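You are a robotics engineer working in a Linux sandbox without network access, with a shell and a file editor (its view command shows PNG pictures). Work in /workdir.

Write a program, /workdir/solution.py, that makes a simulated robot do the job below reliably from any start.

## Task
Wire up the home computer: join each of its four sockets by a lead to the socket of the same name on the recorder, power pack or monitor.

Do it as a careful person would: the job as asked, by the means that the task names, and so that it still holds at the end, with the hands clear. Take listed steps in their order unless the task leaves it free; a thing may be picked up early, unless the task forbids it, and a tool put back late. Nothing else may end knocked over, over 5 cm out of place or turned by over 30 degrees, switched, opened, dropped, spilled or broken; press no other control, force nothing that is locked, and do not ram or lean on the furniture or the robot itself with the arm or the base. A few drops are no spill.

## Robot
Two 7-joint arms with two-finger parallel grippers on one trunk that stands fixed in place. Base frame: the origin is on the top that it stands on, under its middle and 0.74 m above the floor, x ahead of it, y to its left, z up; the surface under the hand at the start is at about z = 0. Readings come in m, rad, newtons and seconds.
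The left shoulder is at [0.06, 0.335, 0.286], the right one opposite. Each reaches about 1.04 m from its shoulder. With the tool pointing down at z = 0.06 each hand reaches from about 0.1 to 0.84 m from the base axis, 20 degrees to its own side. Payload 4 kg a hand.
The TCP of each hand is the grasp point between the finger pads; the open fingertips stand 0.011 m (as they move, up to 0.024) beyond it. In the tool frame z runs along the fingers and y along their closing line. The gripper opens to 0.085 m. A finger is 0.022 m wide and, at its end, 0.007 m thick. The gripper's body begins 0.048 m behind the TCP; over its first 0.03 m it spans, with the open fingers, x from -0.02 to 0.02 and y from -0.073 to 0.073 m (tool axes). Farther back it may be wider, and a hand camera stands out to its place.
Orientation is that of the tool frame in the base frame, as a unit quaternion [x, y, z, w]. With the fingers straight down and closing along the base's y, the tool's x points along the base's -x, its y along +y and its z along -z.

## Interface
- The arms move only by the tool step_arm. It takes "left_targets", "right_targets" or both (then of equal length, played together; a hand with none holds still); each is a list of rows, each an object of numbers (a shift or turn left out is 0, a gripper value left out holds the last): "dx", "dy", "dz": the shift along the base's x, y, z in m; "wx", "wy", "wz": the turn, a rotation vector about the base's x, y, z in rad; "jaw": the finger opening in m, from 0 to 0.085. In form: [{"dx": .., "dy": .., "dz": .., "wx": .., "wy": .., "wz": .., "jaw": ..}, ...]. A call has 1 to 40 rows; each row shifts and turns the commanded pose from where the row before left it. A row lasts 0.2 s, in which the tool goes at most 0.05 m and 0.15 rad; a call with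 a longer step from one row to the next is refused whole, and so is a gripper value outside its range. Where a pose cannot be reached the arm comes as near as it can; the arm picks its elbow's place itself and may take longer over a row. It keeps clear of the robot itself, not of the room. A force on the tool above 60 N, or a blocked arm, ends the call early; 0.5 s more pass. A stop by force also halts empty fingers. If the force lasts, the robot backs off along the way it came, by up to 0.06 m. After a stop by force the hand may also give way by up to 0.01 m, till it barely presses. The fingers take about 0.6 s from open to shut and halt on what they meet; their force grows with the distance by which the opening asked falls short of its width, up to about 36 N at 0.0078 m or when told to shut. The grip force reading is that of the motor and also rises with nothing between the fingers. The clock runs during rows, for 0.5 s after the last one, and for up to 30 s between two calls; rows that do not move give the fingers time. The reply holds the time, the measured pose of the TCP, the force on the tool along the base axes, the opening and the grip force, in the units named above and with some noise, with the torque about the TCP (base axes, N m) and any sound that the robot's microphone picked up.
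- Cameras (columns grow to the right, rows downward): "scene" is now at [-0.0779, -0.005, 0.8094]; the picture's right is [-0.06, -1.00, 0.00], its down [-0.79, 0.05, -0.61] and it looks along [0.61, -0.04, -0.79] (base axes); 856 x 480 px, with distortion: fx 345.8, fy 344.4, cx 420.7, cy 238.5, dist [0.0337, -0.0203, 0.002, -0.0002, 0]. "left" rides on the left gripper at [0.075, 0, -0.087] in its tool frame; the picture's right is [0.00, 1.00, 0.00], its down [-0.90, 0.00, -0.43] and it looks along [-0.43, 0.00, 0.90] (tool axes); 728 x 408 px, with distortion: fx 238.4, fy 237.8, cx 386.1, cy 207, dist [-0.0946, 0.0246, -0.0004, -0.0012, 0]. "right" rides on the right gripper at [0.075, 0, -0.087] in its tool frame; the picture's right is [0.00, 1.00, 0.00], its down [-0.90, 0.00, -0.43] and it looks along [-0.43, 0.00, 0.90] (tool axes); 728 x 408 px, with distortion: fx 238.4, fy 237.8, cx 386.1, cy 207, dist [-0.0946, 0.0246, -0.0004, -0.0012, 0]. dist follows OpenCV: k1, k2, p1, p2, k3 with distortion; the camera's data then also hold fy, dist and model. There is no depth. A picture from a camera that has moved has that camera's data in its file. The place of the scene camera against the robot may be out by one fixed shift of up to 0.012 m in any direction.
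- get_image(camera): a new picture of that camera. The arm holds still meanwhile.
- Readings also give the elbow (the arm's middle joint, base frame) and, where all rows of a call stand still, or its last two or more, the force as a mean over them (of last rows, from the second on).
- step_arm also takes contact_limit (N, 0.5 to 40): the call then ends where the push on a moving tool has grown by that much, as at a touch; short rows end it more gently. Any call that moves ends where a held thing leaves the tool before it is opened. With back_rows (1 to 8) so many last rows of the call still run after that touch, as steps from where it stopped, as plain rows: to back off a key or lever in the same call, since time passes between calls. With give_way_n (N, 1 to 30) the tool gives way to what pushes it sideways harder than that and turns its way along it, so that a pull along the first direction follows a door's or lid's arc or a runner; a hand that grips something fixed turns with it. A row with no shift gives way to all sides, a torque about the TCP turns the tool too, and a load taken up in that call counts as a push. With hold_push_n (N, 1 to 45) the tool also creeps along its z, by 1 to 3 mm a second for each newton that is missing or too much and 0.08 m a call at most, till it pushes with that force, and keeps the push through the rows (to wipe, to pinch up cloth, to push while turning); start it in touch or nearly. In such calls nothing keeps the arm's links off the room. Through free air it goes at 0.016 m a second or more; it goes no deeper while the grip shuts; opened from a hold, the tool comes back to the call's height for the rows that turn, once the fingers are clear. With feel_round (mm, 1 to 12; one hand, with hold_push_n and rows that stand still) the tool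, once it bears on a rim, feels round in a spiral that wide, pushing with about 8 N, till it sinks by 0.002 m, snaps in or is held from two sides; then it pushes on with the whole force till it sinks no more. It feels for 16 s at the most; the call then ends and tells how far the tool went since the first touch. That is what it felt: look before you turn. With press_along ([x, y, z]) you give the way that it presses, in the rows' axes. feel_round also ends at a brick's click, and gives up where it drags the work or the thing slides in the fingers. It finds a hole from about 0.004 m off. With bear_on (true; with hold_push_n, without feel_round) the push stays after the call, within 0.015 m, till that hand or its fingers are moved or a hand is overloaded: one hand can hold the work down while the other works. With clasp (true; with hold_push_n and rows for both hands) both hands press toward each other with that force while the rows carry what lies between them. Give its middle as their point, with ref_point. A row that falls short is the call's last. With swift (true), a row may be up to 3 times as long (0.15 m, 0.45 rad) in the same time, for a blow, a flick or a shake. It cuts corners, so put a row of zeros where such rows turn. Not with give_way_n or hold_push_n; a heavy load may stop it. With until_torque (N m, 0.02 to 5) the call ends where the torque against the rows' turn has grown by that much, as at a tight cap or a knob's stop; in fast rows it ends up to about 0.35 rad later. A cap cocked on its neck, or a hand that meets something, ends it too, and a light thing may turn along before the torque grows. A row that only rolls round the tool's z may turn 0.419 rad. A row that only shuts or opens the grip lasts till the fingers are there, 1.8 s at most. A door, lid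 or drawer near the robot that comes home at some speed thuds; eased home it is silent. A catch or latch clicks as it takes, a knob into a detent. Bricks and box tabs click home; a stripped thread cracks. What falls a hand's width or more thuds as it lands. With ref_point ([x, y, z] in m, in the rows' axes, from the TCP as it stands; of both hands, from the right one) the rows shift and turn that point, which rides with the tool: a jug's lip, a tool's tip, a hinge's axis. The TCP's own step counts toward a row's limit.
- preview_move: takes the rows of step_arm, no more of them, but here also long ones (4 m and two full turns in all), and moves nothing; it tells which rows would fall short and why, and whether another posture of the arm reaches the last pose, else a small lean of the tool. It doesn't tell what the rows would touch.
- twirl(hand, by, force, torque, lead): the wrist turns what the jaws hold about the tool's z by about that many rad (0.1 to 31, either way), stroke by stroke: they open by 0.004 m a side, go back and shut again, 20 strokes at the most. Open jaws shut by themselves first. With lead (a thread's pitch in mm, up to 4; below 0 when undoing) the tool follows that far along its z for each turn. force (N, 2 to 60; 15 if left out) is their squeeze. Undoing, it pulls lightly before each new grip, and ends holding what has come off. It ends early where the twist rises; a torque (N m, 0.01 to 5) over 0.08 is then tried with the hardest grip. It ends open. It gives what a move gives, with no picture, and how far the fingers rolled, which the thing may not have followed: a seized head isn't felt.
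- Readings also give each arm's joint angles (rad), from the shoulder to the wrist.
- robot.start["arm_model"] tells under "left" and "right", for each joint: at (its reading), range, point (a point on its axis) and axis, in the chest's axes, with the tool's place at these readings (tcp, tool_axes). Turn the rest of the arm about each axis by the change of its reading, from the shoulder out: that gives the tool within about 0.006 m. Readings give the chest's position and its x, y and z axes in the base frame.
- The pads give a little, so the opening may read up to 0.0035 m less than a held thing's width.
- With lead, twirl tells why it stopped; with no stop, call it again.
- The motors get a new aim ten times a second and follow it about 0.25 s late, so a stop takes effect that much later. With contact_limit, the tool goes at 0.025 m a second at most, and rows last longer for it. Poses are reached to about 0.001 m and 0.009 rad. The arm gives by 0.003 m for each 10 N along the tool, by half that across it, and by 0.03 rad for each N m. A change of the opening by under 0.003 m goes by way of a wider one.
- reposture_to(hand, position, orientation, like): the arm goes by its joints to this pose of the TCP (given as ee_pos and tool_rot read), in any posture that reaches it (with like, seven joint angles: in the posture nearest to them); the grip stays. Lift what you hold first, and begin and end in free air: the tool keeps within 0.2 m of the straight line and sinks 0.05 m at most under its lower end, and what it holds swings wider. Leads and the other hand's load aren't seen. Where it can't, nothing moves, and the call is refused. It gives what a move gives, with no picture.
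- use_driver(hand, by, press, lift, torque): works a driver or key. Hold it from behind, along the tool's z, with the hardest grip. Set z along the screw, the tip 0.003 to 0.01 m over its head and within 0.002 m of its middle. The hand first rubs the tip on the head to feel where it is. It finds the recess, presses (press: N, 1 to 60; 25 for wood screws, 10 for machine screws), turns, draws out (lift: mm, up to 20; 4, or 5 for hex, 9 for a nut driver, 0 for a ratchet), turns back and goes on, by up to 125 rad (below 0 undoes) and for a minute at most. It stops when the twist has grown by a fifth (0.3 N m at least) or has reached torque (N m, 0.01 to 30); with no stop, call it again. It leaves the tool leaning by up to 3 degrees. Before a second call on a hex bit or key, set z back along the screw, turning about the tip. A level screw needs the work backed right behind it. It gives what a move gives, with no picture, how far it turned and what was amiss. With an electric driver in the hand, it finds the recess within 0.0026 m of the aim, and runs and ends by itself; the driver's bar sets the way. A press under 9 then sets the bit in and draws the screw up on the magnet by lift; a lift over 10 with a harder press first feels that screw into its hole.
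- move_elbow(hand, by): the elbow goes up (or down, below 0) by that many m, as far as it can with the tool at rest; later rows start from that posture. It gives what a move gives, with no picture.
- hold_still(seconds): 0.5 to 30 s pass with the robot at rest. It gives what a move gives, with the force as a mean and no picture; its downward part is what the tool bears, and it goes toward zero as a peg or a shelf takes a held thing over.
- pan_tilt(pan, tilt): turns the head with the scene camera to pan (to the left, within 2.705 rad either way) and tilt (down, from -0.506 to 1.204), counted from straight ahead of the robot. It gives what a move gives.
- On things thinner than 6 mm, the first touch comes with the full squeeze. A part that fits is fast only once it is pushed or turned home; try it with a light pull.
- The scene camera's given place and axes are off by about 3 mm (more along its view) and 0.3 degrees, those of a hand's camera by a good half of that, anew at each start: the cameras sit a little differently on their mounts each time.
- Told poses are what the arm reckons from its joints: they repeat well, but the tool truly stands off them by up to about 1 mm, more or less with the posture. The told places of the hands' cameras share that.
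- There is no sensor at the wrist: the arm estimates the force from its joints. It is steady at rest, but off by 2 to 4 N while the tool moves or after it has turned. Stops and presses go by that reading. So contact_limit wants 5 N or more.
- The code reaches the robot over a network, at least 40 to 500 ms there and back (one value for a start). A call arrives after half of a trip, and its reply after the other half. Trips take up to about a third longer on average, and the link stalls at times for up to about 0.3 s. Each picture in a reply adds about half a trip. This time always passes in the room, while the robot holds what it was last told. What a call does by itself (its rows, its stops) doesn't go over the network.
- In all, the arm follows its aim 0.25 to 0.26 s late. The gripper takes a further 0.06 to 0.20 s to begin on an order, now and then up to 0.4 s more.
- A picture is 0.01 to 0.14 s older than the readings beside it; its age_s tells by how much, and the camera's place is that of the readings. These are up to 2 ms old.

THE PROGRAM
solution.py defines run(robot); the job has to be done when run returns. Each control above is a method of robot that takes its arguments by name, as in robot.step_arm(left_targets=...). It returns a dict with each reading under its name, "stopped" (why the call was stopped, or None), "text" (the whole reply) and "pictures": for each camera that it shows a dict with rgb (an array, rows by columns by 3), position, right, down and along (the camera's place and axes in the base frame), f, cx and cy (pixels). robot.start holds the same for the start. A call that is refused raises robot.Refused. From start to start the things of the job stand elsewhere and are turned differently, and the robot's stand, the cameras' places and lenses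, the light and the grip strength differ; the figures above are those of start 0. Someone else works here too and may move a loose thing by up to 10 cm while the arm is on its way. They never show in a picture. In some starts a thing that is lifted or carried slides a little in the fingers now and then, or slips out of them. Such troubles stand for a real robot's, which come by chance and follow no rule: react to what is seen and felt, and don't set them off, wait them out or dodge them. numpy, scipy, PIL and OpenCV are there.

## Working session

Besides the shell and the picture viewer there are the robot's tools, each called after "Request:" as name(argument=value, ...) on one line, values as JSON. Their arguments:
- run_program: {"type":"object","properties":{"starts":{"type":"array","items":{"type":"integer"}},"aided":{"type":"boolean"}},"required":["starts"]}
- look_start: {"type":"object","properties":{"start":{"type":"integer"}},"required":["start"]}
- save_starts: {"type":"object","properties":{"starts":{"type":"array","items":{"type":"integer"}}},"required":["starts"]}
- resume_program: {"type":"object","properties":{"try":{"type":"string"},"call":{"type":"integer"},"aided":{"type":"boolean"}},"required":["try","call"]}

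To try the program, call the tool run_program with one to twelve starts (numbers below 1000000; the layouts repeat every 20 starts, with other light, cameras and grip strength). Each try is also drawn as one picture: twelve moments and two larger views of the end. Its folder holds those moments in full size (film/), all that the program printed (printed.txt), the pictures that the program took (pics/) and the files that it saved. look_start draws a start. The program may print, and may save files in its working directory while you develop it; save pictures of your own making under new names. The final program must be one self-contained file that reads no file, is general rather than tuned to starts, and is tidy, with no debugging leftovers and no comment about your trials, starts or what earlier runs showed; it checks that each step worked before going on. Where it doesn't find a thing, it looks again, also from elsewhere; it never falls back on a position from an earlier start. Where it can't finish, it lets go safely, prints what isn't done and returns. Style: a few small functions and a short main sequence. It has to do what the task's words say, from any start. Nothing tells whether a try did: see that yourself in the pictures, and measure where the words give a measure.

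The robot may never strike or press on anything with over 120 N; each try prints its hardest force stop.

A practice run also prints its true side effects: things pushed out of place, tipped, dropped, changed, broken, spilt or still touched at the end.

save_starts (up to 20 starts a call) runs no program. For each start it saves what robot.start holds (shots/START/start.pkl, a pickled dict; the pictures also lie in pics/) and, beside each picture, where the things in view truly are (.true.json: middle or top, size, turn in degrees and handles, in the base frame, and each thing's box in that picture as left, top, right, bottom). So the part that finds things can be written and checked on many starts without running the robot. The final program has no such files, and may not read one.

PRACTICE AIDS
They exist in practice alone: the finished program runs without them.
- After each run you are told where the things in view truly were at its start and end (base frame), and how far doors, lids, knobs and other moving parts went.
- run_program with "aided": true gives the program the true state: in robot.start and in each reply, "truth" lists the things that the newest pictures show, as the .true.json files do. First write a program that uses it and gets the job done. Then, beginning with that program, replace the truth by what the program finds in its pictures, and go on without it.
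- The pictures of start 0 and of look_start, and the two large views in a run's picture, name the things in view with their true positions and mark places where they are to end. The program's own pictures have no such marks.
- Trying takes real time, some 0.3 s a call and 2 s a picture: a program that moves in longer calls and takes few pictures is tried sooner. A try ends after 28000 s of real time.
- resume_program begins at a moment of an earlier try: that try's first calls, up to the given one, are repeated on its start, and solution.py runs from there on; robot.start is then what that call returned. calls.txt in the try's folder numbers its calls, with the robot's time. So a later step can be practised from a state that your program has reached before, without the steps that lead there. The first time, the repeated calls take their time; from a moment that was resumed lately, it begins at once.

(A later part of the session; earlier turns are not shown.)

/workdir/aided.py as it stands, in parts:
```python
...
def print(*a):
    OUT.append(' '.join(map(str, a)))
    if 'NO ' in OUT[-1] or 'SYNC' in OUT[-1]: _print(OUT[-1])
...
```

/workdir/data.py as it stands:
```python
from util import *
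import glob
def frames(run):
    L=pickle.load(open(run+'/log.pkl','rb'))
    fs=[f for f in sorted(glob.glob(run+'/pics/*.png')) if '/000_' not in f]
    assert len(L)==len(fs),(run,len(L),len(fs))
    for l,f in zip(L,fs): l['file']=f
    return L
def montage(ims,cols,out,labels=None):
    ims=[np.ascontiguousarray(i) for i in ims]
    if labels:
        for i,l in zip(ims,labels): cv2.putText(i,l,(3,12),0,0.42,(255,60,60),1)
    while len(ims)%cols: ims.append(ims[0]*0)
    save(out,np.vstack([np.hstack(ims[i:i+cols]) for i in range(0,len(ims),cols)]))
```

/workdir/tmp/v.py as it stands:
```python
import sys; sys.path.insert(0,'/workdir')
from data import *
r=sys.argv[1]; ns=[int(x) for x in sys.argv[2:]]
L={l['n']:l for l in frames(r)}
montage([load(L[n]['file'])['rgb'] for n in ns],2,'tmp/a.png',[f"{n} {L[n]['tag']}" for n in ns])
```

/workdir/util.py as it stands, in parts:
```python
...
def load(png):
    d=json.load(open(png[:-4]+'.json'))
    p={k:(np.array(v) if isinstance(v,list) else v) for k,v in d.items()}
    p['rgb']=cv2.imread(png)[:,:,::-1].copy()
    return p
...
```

```bash
cd /workdir; ls shots | head -80 | tr '\n' ' '; python3 - <<'E'
import pickle,glob,numpy as np
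np.set_printoptions(precision=3,suppress=True,linewidth=200)
for f in sorted(glob.glob('shots/*/start.pkl'),key=lambda f:int(f.split('/')[1])):
    s=pickle.load(open(f,'rb'))
    print(f.split('/')[1],'R',np.array(s['right_ee_pos']),np.array(s['right_joint angles']),np.array(s['right_elbow']),'| L',np.array(s['left_joint angles'][:3]),np.array(s['left_elbow']))
print(s['arm_model']['right'])
E
```

```text
0 1 10 100 101 102 103 104 105 106 107 108 109 11 110 111 112 113 114 115 116 117 118 119 12 120 121 122 123 124 125 126 127 128 129 13 130 131 132 133 134 135 136 137 138 139 14 15 16 17 18 19 2 3 4 5 6 7 8 9 0 R [ 0.414 -0.201  0.335] [-0.463  0.319 -1.093  1.567  0.286  1.428  2.491] [ 0.17  -0.394  0.687] | L [ 0.021  0.386 -0.654] [0.215 0.333 0.677]
1 R [ 0.49  -0.233  0.289] [-0.454  0.56  -1.115  1.484  0.504  1.41   2.463] [ 0.253 -0.434  0.645] | L [ 0.112  0.335 -0.532] [0.195 0.321 0.684]
2 R [ 0.457 -0.295  0.307] [-0.777  0.641 -1.499  1.574  0.641  1.525  2.402] [ 0.228 -0.511  0.627] | L [-0.248  0.349 -0.855] [0.193 0.372 0.683]
3 R [ 0.467 -0.278  0.26 ] [-0.703  0.721 -1.461  1.649  0.721  1.436  2.304] [ 0.261 -0.515  0.606] | L [ 0.15   0.421 -0.567] [0.228 0.311 0.671]
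4 R [ 0.467 -0.278  0.304] [-0.7    0.635 -1.438  1.546  0.632  1.51   2.395] [ 0.24  -0.496  0.628] | L [ 0.012  0.438 -0.705] [0.234 0.335 0.669]
5 R [ 0.45  -0.306  0.282] [-0.815  0.607 -1.433  1.656  0.609  1.422  2.449] [ 0.213 -0.508  0.635] | L [ 0.386  0.218 -0.37 ] [0.145 0.302 0.697]
6 R [ 0.384 -0.254  0.355] [ 2.145 -0.503  1.339  1.682  0.489  1.583  2.311] [ 0.176 -0.49   0.658] | L [ 0.408  0.396 -0.272] [0.21  0.271 0.675]
7 R [ 0.45  -0.305  0.303] [-0.826  0.66  -1.548  1.609  0.661  1.527  2.391] [ 0.223 -0.524  0.622] | L [ 0.232  0.415 -0.464] [0.224 0.298 0.672]
8 R [ 0.519 -0.341  0.282] [-0.719  0.733 -1.34   1.435  0.709  1.522  2.553] [ 0.261 -0.52   0.603] | L [ 0.257  0.632 -0.475] [0.3   0.273 0.627]
9 R [ 0.475 -0.263  0.334] [-0.628  0.609 -1.405  1.436  0.6    1.587  2.412] [ 0.244 -0.477  0.635] | L [-0.124  0.333 -0.728] [0.191 0.353 0.685]
10 R [ 0.423 -0.18   0.343] [-0.344  0.34  -1.025  1.501  0.291  1.461  2.457] [ 0.184 -0.384  0.684] | L [ 0.058  0.316 -0.553] [0.188 0.329 0.687]
11 R [ 0.525 -0.247  0.257] [-0.435  0.658 -1.082  1.45   0.581  1.379  2.473] [ 0.286 -0.444  0.622] | L [ 0.211  0.438 -0.49 ] [0.233 0.299 0.668]
12 R [ 0.498 -0.218  0.257] [-0.379  0.592 -1.042  1.52   0.518  1.33   2.428] [ 0.271 -0.423  0.638] | L [-0.044  0.365 -0.747] [0.206 0.344 0.68 ]
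13 R [ 0.464 -0.284  0.337] [-0.712  0.559 -1.393  1.471  0.548  1.56   2.485] [ 0.218 -0.48   0.646] | L [ 0.065  0.356 -0.552] [0.203 0.327 0.681]
14 R [ 0.496 -0.22   0.272] [-0.394  0.576 -1.061  1.494  0.506  1.368  2.442] [ 0.264 -0.424  0.642] | L [-0.113  0.321 -0.714] [0.187 0.351 0.686]
15 R [ 0.487 -0.241  0.308] [-0.483  0.532 -1.129  1.456  0.482  1.454  2.494] [ 0.241 -0.435  0.651] | L [ 0.435  0.211 -0.309] [0.141 0.299 0.698]
16 R [ 0.465 -0.281  0.35 ] [-0.688  0.524 -1.344  1.431  0.508  1.58   2.525] [ 0.212 -0.468  0.653] | L [-0.194  0.358 -0.822] [0.199 0.365 0.682]
17 R [ 0.524 -0.302  0.259] [-0.532  0.604 -1.004  1.471  0.513  1.346  2.637] [ 0.258 -0.456  0.635] | L [ 0.236  0.342 -0.391] [0.196 0.303 0.683]
18 R [ 0.505 -0.484  0.282] [ 0.178  0.48   0.819  1.445 -0.351  1.368 -2.487] [ 0.257 -0.302  0.657] | L [ 0.187  0.62  -0.529] [0.298 0.291 0.63 ]
19 R [ 0.498 -0.218  0.279] [-0.389  0.579 -1.073  1.471  0.51   1.391  2.436] [ 0.265 -0.424  0.641] | L [-0.047  0.276 -0.588] [0.171 0.342 0.692]
100 R [ 0.48  -0.255  0.321] [-0.531  0.494 -1.129  1.454  0.445  1.471  2.548] [ 0.223 -0.436  0.659] | L [-0.019  0.251 -0.545] [0.161 0.338 0.694]
101 R [ 0.468 -0.276  0.337] [-0.686  0.597 -1.431  1.457  0.592  1.585  2.435] [ 0.232 -0.485  0.637] | L [ 0.162  0.45  -0.569] [0.239 0.307 0.666]
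102 R [ 0.5   -0.215  0.294] [-0.325  0.524 -0.951  1.431  0.426  1.403  2.51 ] [ 0.253 -0.403  0.653] | L [ 0.017  0.407 -0.679] [0.223 0.334 0.674]
103 R [ 0.399 -0.229  0.365] [-0.709  0.318 -1.335  1.545  0.309  1.522  2.512] [ 0.149 -0.42   0.687] | L [ 0.408  0.4   -0.281] [0.211 0.271 0.674]
104 R [ 0.498 -0.216  0.288] [-0.34   0.532 -0.972  1.447  0.44   1.391  2.498] [ 0.254 -0.408  0.651] | L [-0.037  0.367 -0.656] [0.207 0.342 0.68 ]
105 R [ 0.552 -0.423  0.272] [ 0.321  0.585  0.901  1.356 -0.454  1.412 -2.574] [ 0.287 -0.263  0.634] | L [ 0.258  0.62  -0.464] [0.295 0.274 0.63 ]
106 R [ 0.362 -0.284  0.341] [ 2.    -0.557  1.204  1.787  0.518  1.574  2.292] [ 0.159 -0.524  0.646] | L [ 0.443  0.237 -0.321] [0.15  0.293 0.695]
107 R [ 0.363 -0.283  0.337] [ 1.974 -0.518  1.234  1.794  0.487  1.538  2.339] [ 0.149 -0.513  0.654] | L [ 0.176  0.625 -0.562] [0.301 0.294 0.629]
108 R [ 0.47  -0.273  0.311] [-0.67   0.614 -1.401  1.515  0.607  1.518  2.412] [ 0.24  -0.486  0.633] | L [-0.028  0.38  -0.663] [0.212 0.341 0.678]
109 R [ 0.486 -0.243  0.261] [-0.436  0.52  -0.99   1.573  0.449  1.292  2.524] [ 0.242 -0.424  0.654] | L [ 0.197  0.15  -0.494] [0.12  0.324 0.702]
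110 R [ 0.486 -0.243  0.297] [-0.473  0.522 -1.089  1.487  0.468  1.41   2.506] [ 0.238 -0.431  0.653] | L [ 0.482  0.22  -0.251] [0.143 0.293 0.697]
111 R [ 0.49  -0.235  0.292] [-0.459  0.553 -1.115  1.48   0.497  1.415  2.47 ] [ 0.25  -0.434  0.647] | L [ 0.159  0.422 -0.545] [0.228 0.31  0.671]
112 R [ 0.403 -0.222  0.359] [-0.665  0.332 -1.316  1.548  0.325  1.508  2.485] [ 0.157 -0.419  0.686] | L [-0.052  0.297 -0.668] [0.178 0.343 0.689]
113 R [ 0.482 -0.251  0.307] [-0.56   0.585 -1.267  1.478  0.555  1.484  2.436] [ 0.248 -0.459  0.64 ] | L [ 0.424  0.223 -0.316] [0.146 0.298 0.697]
114 R [ 0.464 -0.283  0.317] [-0.71   0.567 -1.372  1.522  0.557  1.504  2.475] [ 0.221 -0.482  0.644] | L [-0.281  0.527 -0.883] [0.257 0.395 0.652]
115 R [ 0.519 -0.31   0.261] [-0.581  0.618 -1.066  1.484  0.543  1.363  2.621] [ 0.255 -0.469  0.632] | L [ 0.223  0.141 -0.452] [0.116 0.323 0.703]
116 R [ 0.498 -0.217  0.263] [-0.346  0.557 -0.974  1.506  0.468  1.326  2.471] [ 0.263 -0.412  0.646] | L [ 0.117  0.325 -0.513] [0.191 0.321 0.686]
117 R [ 0.486 -0.244  0.293] [-0.52   0.579 -1.206  1.496  0.543  1.436  2.44 ] [ 0.251 -0.45   0.641] | L [-0.108  0.319 -0.71 ] [0.186 0.351 0.687]
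118 R [ 0.493 -0.409  0.277] [ 0.494  0.461  1.03   1.566 -0.403  1.342 -2.562] [ 0.233 -0.246  0.66 ] | L [ 0.41   0.401 -0.279] [0.212 0.27  0.674]
119 R [ 0.483 -0.248  0.31 ] [-0.476  0.483 -1.047  1.47   0.417  1.428  2.564] [ 0.225 -0.425  0.661] | L [ 0.14   0.417 -0.571] [0.226 0.313 0.672]
120 R [ 0.48  -0.254  0.287] [-0.564  0.576 -1.222  1.534  0.545  1.414  2.449] [ 0.244 -0.458  0.642] | L [-0.098  0.405 -0.785] [0.22  0.353 0.674]
121 R [ 0.484 -0.247  0.299] [-0.449  0.475 -0.997  1.492  0.403  1.391  2.574] [ 0.226 -0.419  0.662] | L [ 0.026  0.389 -0.658] [0.216 0.333 0.677]
122 R [ 0.5   -0.212  0.281] [-0.325  0.545 -0.965  1.454  0.449  1.379  2.484] [ 0.26  -0.406  0.648] | L [-0.014  0.328 -0.656] [0.192 0.339 0.685]
123 R [ 0.439 -0.321  0.316] [-0.899  0.648 -1.6    1.609  0.648  1.559  2.424] [ 0.205 -0.532  0.625] | L [ 0.38   0.422 -0.356] [0.22  0.272 0.671]
124 R [ 0.475 -0.266  0.321] [-0.632  0.588 -1.353  1.473  0.574  1.531  2.438] [ 0.238 -0.473  0.639] | L [ 0.096  0.291 -0.496] [0.178 0.325 0.69 ]
125 R [ 0.475 -0.265  0.333] [-0.635  0.606 -1.403  1.442  0.597  1.581  2.417] [ 0.242 -0.478  0.635] | L [ 0.415  0.408 -0.284] [0.214 0.269 0.673]
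126 R [ 0.367 -0.277  0.364] [ 1.986 -0.487  1.239  1.705  0.456  1.602  2.368] [ 0.146 -0.501  0.661] | L [ 0.258  0.611 -0.457] [0.292 0.275 0.632]
127 R [ 0.464 -0.282  0.295] [-0.716  0.654 -1.456  1.574  0.651  1.501  2.375] [ 0.242 -0.503  0.624] | L [ 0.213  0.372 -0.461] [0.208 0.304 0.679]
128 R [ 0.433 -0.33   0.293] [ 2.117 -0.686  1.449  1.74   0.681  1.515  2.391] [ 0.206 -0.548  0.615] | L [-0.024  0.316 -0.665] [0.187 0.34  0.687]
129 R [ 0.452 -0.302  0.344] [-0.806  0.553 -1.466  1.494  0.552  1.58   2.508] [ 0.202 -0.493  0.647] | L [ 0.297  0.159 -0.394] [0.123 0.317 0.702]
130 R [ 0.424 -0.178  0.327] [-0.215  0.297 -0.813  1.541  0.218  1.395  2.527] [ 0.175 -0.363  0.689] | L [ 0.127  0.339 -0.487] [0.196 0.319 0.684]
131 R [ 0.47  -0.273  0.31 ] [-0.674  0.618 -1.407  1.52   0.609  1.518  2.41 ] [ 0.24  -0.487  0.633] | L [ 0.003  0.307 -0.62 ] [0.184 0.336 0.688]
132 R [ 0.486 -0.244  0.272] [-0.515  0.592 -1.18   1.546  0.553  1.377  2.428] [ 0.255 -0.451  0.639] | L [-0.075  0.267 -0.641] [0.166 0.345 0.693]
133 R [ 0.464 -0.283  0.355] [-0.691  0.51  -1.333  1.419  0.496  1.588  2.541] [ 0.208 -0.465  0.656] | L [ 0.103  0.33  -0.518] [0.193 0.323 0.685]
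134 R [ 0.496 -0.221  0.263] [-0.356  0.548 -0.967  1.515  0.459  1.321  2.485] [ 0.259 -0.412  0.648] | L [ 0.035  0.368 -0.628] [0.208 0.332 0.68 ]
135 R [ 0.46  -0.291  0.304] [-0.756  0.641 -1.482  1.571  0.642  1.518  2.396] [ 0.232 -0.507  0.627] | L [ 0.244  0.38  -0.428] [0.21  0.299 0.678]
136 R [ 0.49  -0.235  0.285] [-0.454  0.553 -1.098  1.497  0.496  1.391  2.471] [ 0.251 -0.433  0.647] | L [-0.087  0.379 -0.764] [0.21  0.35  0.679]
137 R [ 0.463 -0.285  0.303] [-0.731  0.642 -1.464  1.562  0.639  1.513  2.391] [ 0.237 -0.503  0.627] | L [ 0.213  0.426 -0.471] [0.229 0.3   0.67 ]
138 R [ 0.421 -0.343  0.272] [-2.238 -0.777 -1.347  1.766 -0.754  1.583 -2.176] [ 0.237 -0.088  0.581] | L [ 0.665  0.483 -0.002] [0.217 0.214 0.658]
139 R [ 0.496 -0.224  0.276] [-0.415  0.581 -1.093  1.492  0.518  1.381  2.435] [ 0.263 -0.43   0.641] | L [-0.164  0.368 -0.784] [0.204 0.361 0.68 ]
{'at': [-0.41609, 0.58102, -1.09188, 1.49313, 0.51924, 1.38056, 2.43473], 'range': [[-3.05433, 3.05433], [-2.19911, 2.19911], [-3.05433, 3.05433], [0.03491, 2.53073], [-3.05433, 3.05433], [-2.04204, 2.04204], [-3.05433, 3.05433]], 'point': [[0.06, -0.33, -0.1283], [0.0578, -0.3349, 0.0], [0.1609, -0.3874, 0.1759], [0.2633, -0.4295, 0.3549], [0.4161, -0.2922, 0.3189], [0.4952, -0.2246, 0.2991], [0.4954, -0.2243, 0.1316]], 'axis': [[0.0, 0.0, 1.0], [0.4043, 0.9146, 0.0], [-0.502, 0.2219, -0.8359], [-0.4922, 0.7214, 0.4871], [-0.748, -0.6368, 0.1873], [-0.6483, 0.7614, -0.0003], [-0.0016, -0.0009, 1.0]], 'slides': [False, False, False, False, False, False, False], 'tcp': [0.4956, -0.2242, -0.0104], 'tool_axes': [[-1.0, 0.0015, -0.0016], [0.0015, 1.0, 0.0009], [0.0016, 0.0009, -1.0]]}
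```

```bash
cd /workdir; grep -E "^ *(3|22|169|256) r" runs/019_start28/out.txt | sed -E 's/cmd=.*measured one//' ; for r in runs/01[239]_*; do echo -n "$r "; grep -oE "hardest press of base, trunk or arm so far: [0-9]+ N" $r/out.txt | tail -1; echo; done | grep N; cat > solution.py <<'E'
import numpy as np
def run(robot):
    print(robot.start['right_joint angles'], robot.start['right_elbow'], robot.start['right_ee_pos'])
    for pan, tilt in ((-1.0, 0.2), (-1.7, 0.2), (1.0, 0.2), (1.7, 0.2)):
        robot.pan_tilt(pan=pan, tilt=tilt); robot.get_image(camera='scene')
E
```

```text
  3 r recover/straighten_up  t=6.5 at=[ 0.4177 -0.3395  0.4122]  [1.932, -0.59, 1.162, 1.539, 0.621, 1.717, 2.108]
 22 r recover/straighten_up  t=47.0 at=[ 0.4151 -0.3264  0.4214]  [1.92, -0.583, 1.131, 1.531, 0.597, 1.707, 2.053]
169 r recover/straighten_up  t=315.8 at=[ 0.437  -0.2833  0.5261]  [1.89, -0.382, 1.094, 1.271, 0.552, 1.731, -0.644]
256 r recover/straighten_up  t=477.1 at=[ 0.5002 -0.3004  0.3592] cmd=[0 0 0] short=[-80.9 236.1   0.6] F=[-2.9, -0.3, 2.4] w=0.0849 ['hardest press of base, trunk or arm so far: 105 N']  [0.096, 0.305, 0.044, 1.325, -0.01, 1.511, -0.058]
runs/019_start28 hardest press of base, trunk or arm so far: 105 N
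```

Request:
run_program(starts=[28], aided=true)

```text
start 28: the program ran to its end; ended at 9 s after 8 calls; force stops 0; side effects: none; picture: runs/020_start28/film.png
truly, at the start (base frame, m): white lead middle [0.666, -0.255, 0.004]; white plug middle [0.524, -0.157, 0.006], turned 99.0 degrees; white plug middle [0.561, -0.393, 0.006], turned 99.0 degrees; grey lead middle [0.681, -0.221, 0.003]; grey plug middle [0.568, -0.217, 0.006], turned 124.0 degrees; grey plug middle [0.64, -0.325, 0.006], turned 123.0 degrees; blue lead middle [0.729, 0.042, -0.004]; blue plug middle [0.605, -0.075, 0.006], turned 88.0 degrees; blue plug middle [0.655, 0.175, 0.006], turned 85.0 degrees; yellow lead middle [0.679, 0.115, 0.002]; yellow plug middle [0.59, -0.109, 0.006], turned 105.0 degrees; yellow plug middle [0.518, 0.28, 0.006], turned 102.0 degrees; data recorder middle [0.358, -0.349, 0.033], turned 91.0 degrees; power resistor middle [0.498, -0.565, 0.115], turned 98.0 degrees; fume fan plug middle [0.292, -0.582, 0.143], turned 90.0 degrees; power pack middle [0.345, 0.115, 0.031], turned 90.0 degrees
truly, at the end (base frame, m): white lead middle [0.666, -0.255, 0.004]; white plug middle [0.524, -0.157, 0.006], turned 99.0 degrees; white plug middle [0.561, -0.393, 0.006], turned 99.0 degrees; grey lead middle [0.681, -0.221, 0.003]; grey plug middle [0.568, -0.217, 0.006], turned 124.0 degrees; grey plug middle [0.64, -0.325, 0.006], turned 123.0 degrees; blue lead middle [0.729, 0.042, -0.004]; blue plug middle [0.605, -0.075, 0.006], turned 88.0 degrees; blue plug middle [0.655, 0.175, 0.006], turned 85.0 degrees; yellow lead middle [0.679, 0.115, 0.002]; yellow plug middle [0.59, -0.109, 0.006], turned 105.0 degrees; yellow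 plug middle [0.518, 0.28, 0.006], turned 102.0 degrees; data recorder middle [0.358, -0.349, 0.033], turned 91.0 degrees; power resistor middle [0.498, -0.565, 0.115], turned 98.0 degrees; fume fan plug middle [0.292, -0.582, 0.143], turned 90.0 degrees; power pack middle [0.345, 0.115, 0.031], turned 90.0 degrees
[2.121, -0.723, 1.358, 1.684, 0.705, 1.625, 2.356] [0.212, -0.5581, 0.606] [0.4306, -0.3318, 0.3171]
```

```bash
cd /workdir; cat main.py shim.py > solution.py; python3 - <<'E'
import sys; sys.path.insert(0,'/workdir')
from data import *
fs=[f for f in sorted(glob.glob('runs/020_start28/pics/*scene.png'))]
print(fs)
montage([load(f)['rgb'] for f in fs[-4:]],2,'tmp/a.png',[f[-14:] for f in fs[-4:]])
E
```

```text
['runs/020_start28/pics/000_scene.png', 'runs/020_start28/pics/002_scene.png', 'runs/020_start28/pics/004_scene.png', 'runs/020_start28/pics/006_scene.png', 'runs/020_start28/pics/008_scene.png']
```

View /workdir/tmp/a.png

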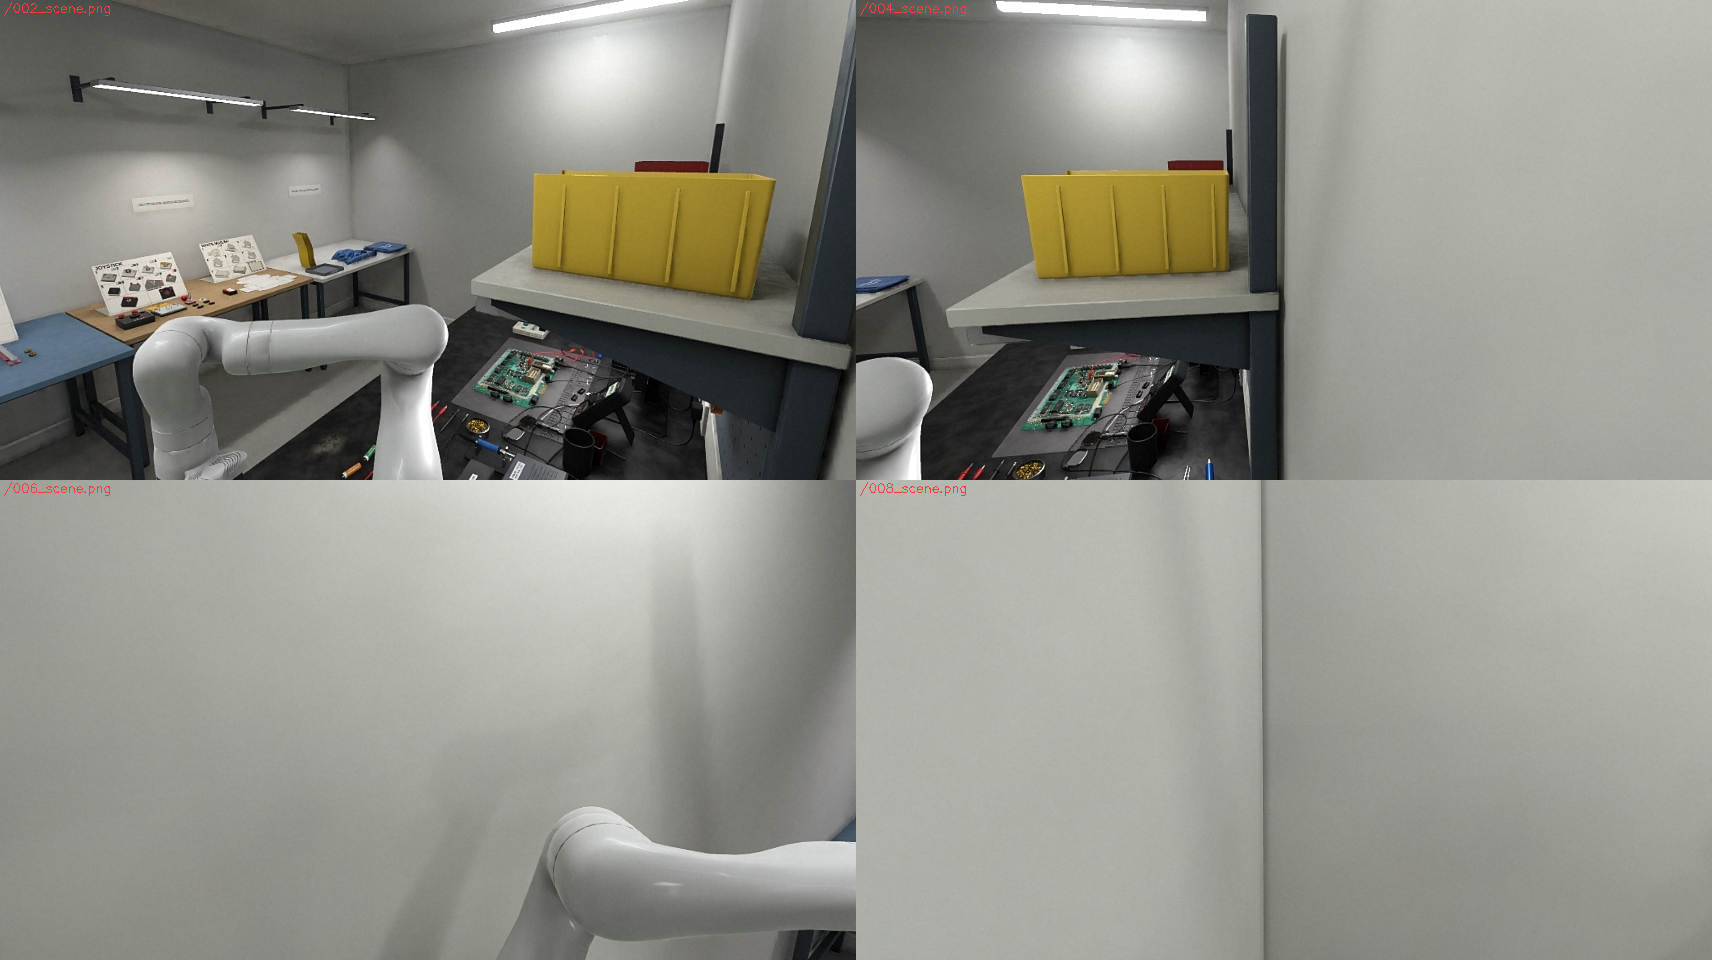

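```bash
cd /workdir; sed -E "s/\['hardest press[^]]*\]//" runs/019_start28/out.txt | awk '/^2[67][0-9]|^2[89][0-9]|^3[0-9][0-9]|^4/{on=1} on' | grep -E "hover|grip|SETB|lay_aside|free_spot|let_go" | cut -c1-190 | tail -52; python3 tmp/v.py runs/019_start28 $(grep -E "picture right work/hover" runs/019_start28/out.txt | awk '{print $1}' | tail -4)
```

```text
276 r hover/travel           t=517.7 at=[ 0.5418 -0.1355  0.087 ] cmd=[  33.2 -142.3  -13.6] short=[-0.4  0.3 -1. ] F=[-2.0, -1.3, -0.9] w=0.0499   
277 picture right work/hover 
## hover Plug(VIDEO [ 0.5385 -0.1375] yaw=22 fit=0.96 crowd=0.172 clear=False)
278 r grip/travel            t=519.0 at=[ 0.5393 -0.137   0.0754] cmd=[ -2.4  -1.6 -11. ] short=[ 0.1 -0.1  0.6] F=[-0.9, -0.9, 0.6] w=0.0221   
279 r grip/travel            t=521.3 at=[ 0.5413 -0.1346  0.0309] cmd=[  0.1  -0.1 -49.4] short=[-1.9 -2.5 -4.9] F=[0.0, 0.8, 8.5] w=0.0237   
280 r grip/set_jaw           t=522.3 at=[ 0.5417 -0.1363  0.035 ] cmd=[0 0 0] short=[-0.4  1.7 -4.1] F=[-4.5, -0.7, 16.1] w=0.0   
SETBACK in grip the fingers have missed the VIDEO plug
281 r let_go/set_jaw         t=524.2 at=[ 0.5414 -0.1363  0.0363] cmd=[0 0 0] short=[ 0.3  0.  -1.3] F=[-2.1, 0.2, 0.5] w=0.0221   
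282 r let_go/shift           t=525.8 at=[ 0.5391 -0.1368  0.0862] cmd=[-0.  -0.4 60. ] short=[ 2.3  0.1 10.1] F=[-2.1, -0.1, -1.0] w=0.0221   
305 r hover/travel           t=582.1 at=[ 0.5379 -0.1348  0.0869] cmd=[  24.4 -137.7  -12.7] short=[-0.5  0.1 -0.9] F=[-0.9, 1.3, 0.7] w=0.0499   
306 picture right work/hover 
## hover Plug(VIDEO [ 0.5355 -0.137 ] yaw=22 fit=0.96 crowd=0.187 clear=False)
307 r grip/travel            t=583.5 at=[ 0.5358 -0.1366  0.0757] cmd=[ -1.5  -1.8 -10.9] short=[ 0.6 -0.   0.3] F=[-0.5, 0.3, 0.5] w=0.0221   
308 r grip/travel            t=585.7 at=[ 0.5373 -0.1378  0.0352] cmd=[  0.6  -0.  -49.7] short=[-0.9  1.2 -9.2] F=[-6.5, -1.7, 17.5] w=0.0223   
SETBACK in grip the right hand has not got where it was sent
309 r let_go/set_jaw         t=587.6 at=[ 0.5365 -0.1377  0.0351] cmd=[0 0 0] short=[ 0.8 -0.1  0.1] F=[0.4, 0.4, 0.6] w=0.0299   
310 r let_go/shift           t=589.2 at=[ 0.5372 -0.1353  0.0861] cmd=[-0.1  1.2 60. ] short=[-0.8 -1.2  9. ] F=[0.4, 0.2, -1.2] w=0.0299   
333 r hover/travel           t=645.8 at=[ 0.5404 -0.1359  0.0868] cmd=[  33.1 -143.6  -13.5] short=[ 0.   0.2 -0.8] F=[-0.8, -0.2, 0.2] w=0.0504   
334 picture right work/hover 
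## hover Plug(VIDEO [ 0.5365 -0.136 ] yaw=20 fit=0.96 crowd=0.193 clear=False)
335 r grip/travel            t=647.2 at=[ 0.5376 -0.1353  0.076 ] cmd=[ -3.    0.2 -10.8] short=[-0.2 -0.4  0. ] F=[-1.7, 1.7, 0.8] w=0.0223   
336 r grip/travel            t=649.5 at=[ 0.5387 -0.1348  0.0337] cmd=[ -0.2  -0.4 -50. ] short=[-1.3 -0.9 -7.7] F=[-1.7, 0.9, 12.5] w=0.0232   
337 r grip/set_jaw           t=650.5 at=[ 0.5401 -0.1355  0.0351] cmd=[0 0 0] short=[-1.4  0.7 -1.4] F=[-1.2, -0.5, 17.4] w=0.0   
SETBACK in grip the fingers have missed the VIDEO plug
338 r let_go/set_jaw         t=652.4 at=[ 0.5397 -0.1357  0.0357] cmd=[0 0 0] short=[ 0.4  0.2 -0.6] F=[-0.3, 1.1, 1.2] w=0.0221   
339 r let_go/shift           t=653.8 at=[ 0.5368 -0.1364  0.0855] cmd=[-0.5  0.3 60. ] short=[ 2.4  1.  10.2] F=[0.5, 0.1, 0.1] w=0.0221   
362 r hover/travel           t=710.4 at=[ 0.518  -0.1536  0.0864] cmd=[  9.9  -9.7 -13.7] short=[ 0.5  0.3 -0.4] F=[-1.2, -0.4, -1.3] w=0.0504   
363 picture right work/hover 
## hover Plug(EAR [ 0.5205 -0.1535] yaw=8 fit=0.97 crowd=0.147 clear=False pale=0.407)
364 r grip/travel            t=711.7 at=[ 0.5223 -0.1527  0.0762] cmd=[  3.5   0.2 -10.4] short=[-0.8 -0.7 -0.2] F=[-3.4, -0.3, -0.1] w=0.0223   
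365 r grip/travel            t=714.0 at=[ 0.5231 -0.1543  0.0312] cmd=[ -0.8  -0.7 -50.2] short=[-1.6  0.9 -5.2] F=[0.8, -1.5, 8.5] w=0.0237   
366 r grip/set_jaw           t=715.0 at=[ 0.5236 -0.1534  0.0352] cmd=[0 0 0] short=[-0.5 -0.9 -4. ] F=[-3.4, -1.7, 17.6] w=0.0   
SETBACK in grip the fingers have missed the EAR plug
367 r let_go/set_jaw         t=717.0 at=[ 0.5235 -0.154   0.0358] cmd=[0 0 0] short=[ 0.1  0.6 -0.6] F=[-0.8, 0.5, 0.8] w=0.0221   
368 r let_go/shift           t=718.5 at=[ 0.5217 -0.1532  0.0856] cmd=[-0.1  0.2 60. ] short=[ 1.7 -0.6 10.2] F=[-1.2, 0.3, -2.6] w=0.0221   
391 r hover/travel           t=773.1 at=[ 0.5335 -0.1343  0.0866] cmd=[  21.7 -137.3  -13.8] short=[-0.1  0.6 -0.6] F=[0.1, 0.4, 2.7] w=0.0499   
392 picture right work/hover 
## hover Plug(VIDEO [ 0.5315 -0.136 ] yaw=20 fit=0.96 crowd=0.161 clear=False)
393 r grip/travel            t=774.5 at=[ 0.5329 -0.1354  0.075 ] cmd=[ -1.1  -1.4 -10.6] short=[-0.5 -0.3  1. ] F=[-0.4, 0.1, 4.1] w=0.0221   
394 r grip/travel            t=776.7 at=[ 0.5346 -0.1349  0.0304] cmd=[ -0.5  -0.3 -49. ] short=[-2.2 -0.8 -4.4] F=[0.0, -0.1, 11.2] w=0.0232   
395 r grip/set_jaw           t=777.9 at=[ 0.5347 -0.1359  0.0318] cmd=[0 0 0] short=[-0.1  1.  -1.4] F=[0.0, -1.7, 11.2] w=0.0097   
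## grip False
## free_spot [ 0.5245 -0.106   0.006 ]
396 r lay_aside/travel       t=779.3 at=[ 0.5297 -0.1257  0.0354] cmd=[-9.3 30.2 -4.8] short=[-4.3 20.  -8.4] F=[0.2, -0.9, 3.8] w=0.0  stopped in row 4 (right hand): the held thing left the
397 r let_go/set_jaw         t=780.6 at=[ 0.5295 -0.1262  0.0361] cmd=[0 0 0] short=[ 0.2  0.5 -0.7] F=[-1.4, 0.1, 2.7] w=0.0221   
398 r let_go/shift           t=782.1 at=[ 0.5298 -0.1264  0.0959] cmd=[ 0.  0. 60.] short=[-0.3  0.2  0.2] F=[1.4, -0.3, 2.9] w=0.0221   
```

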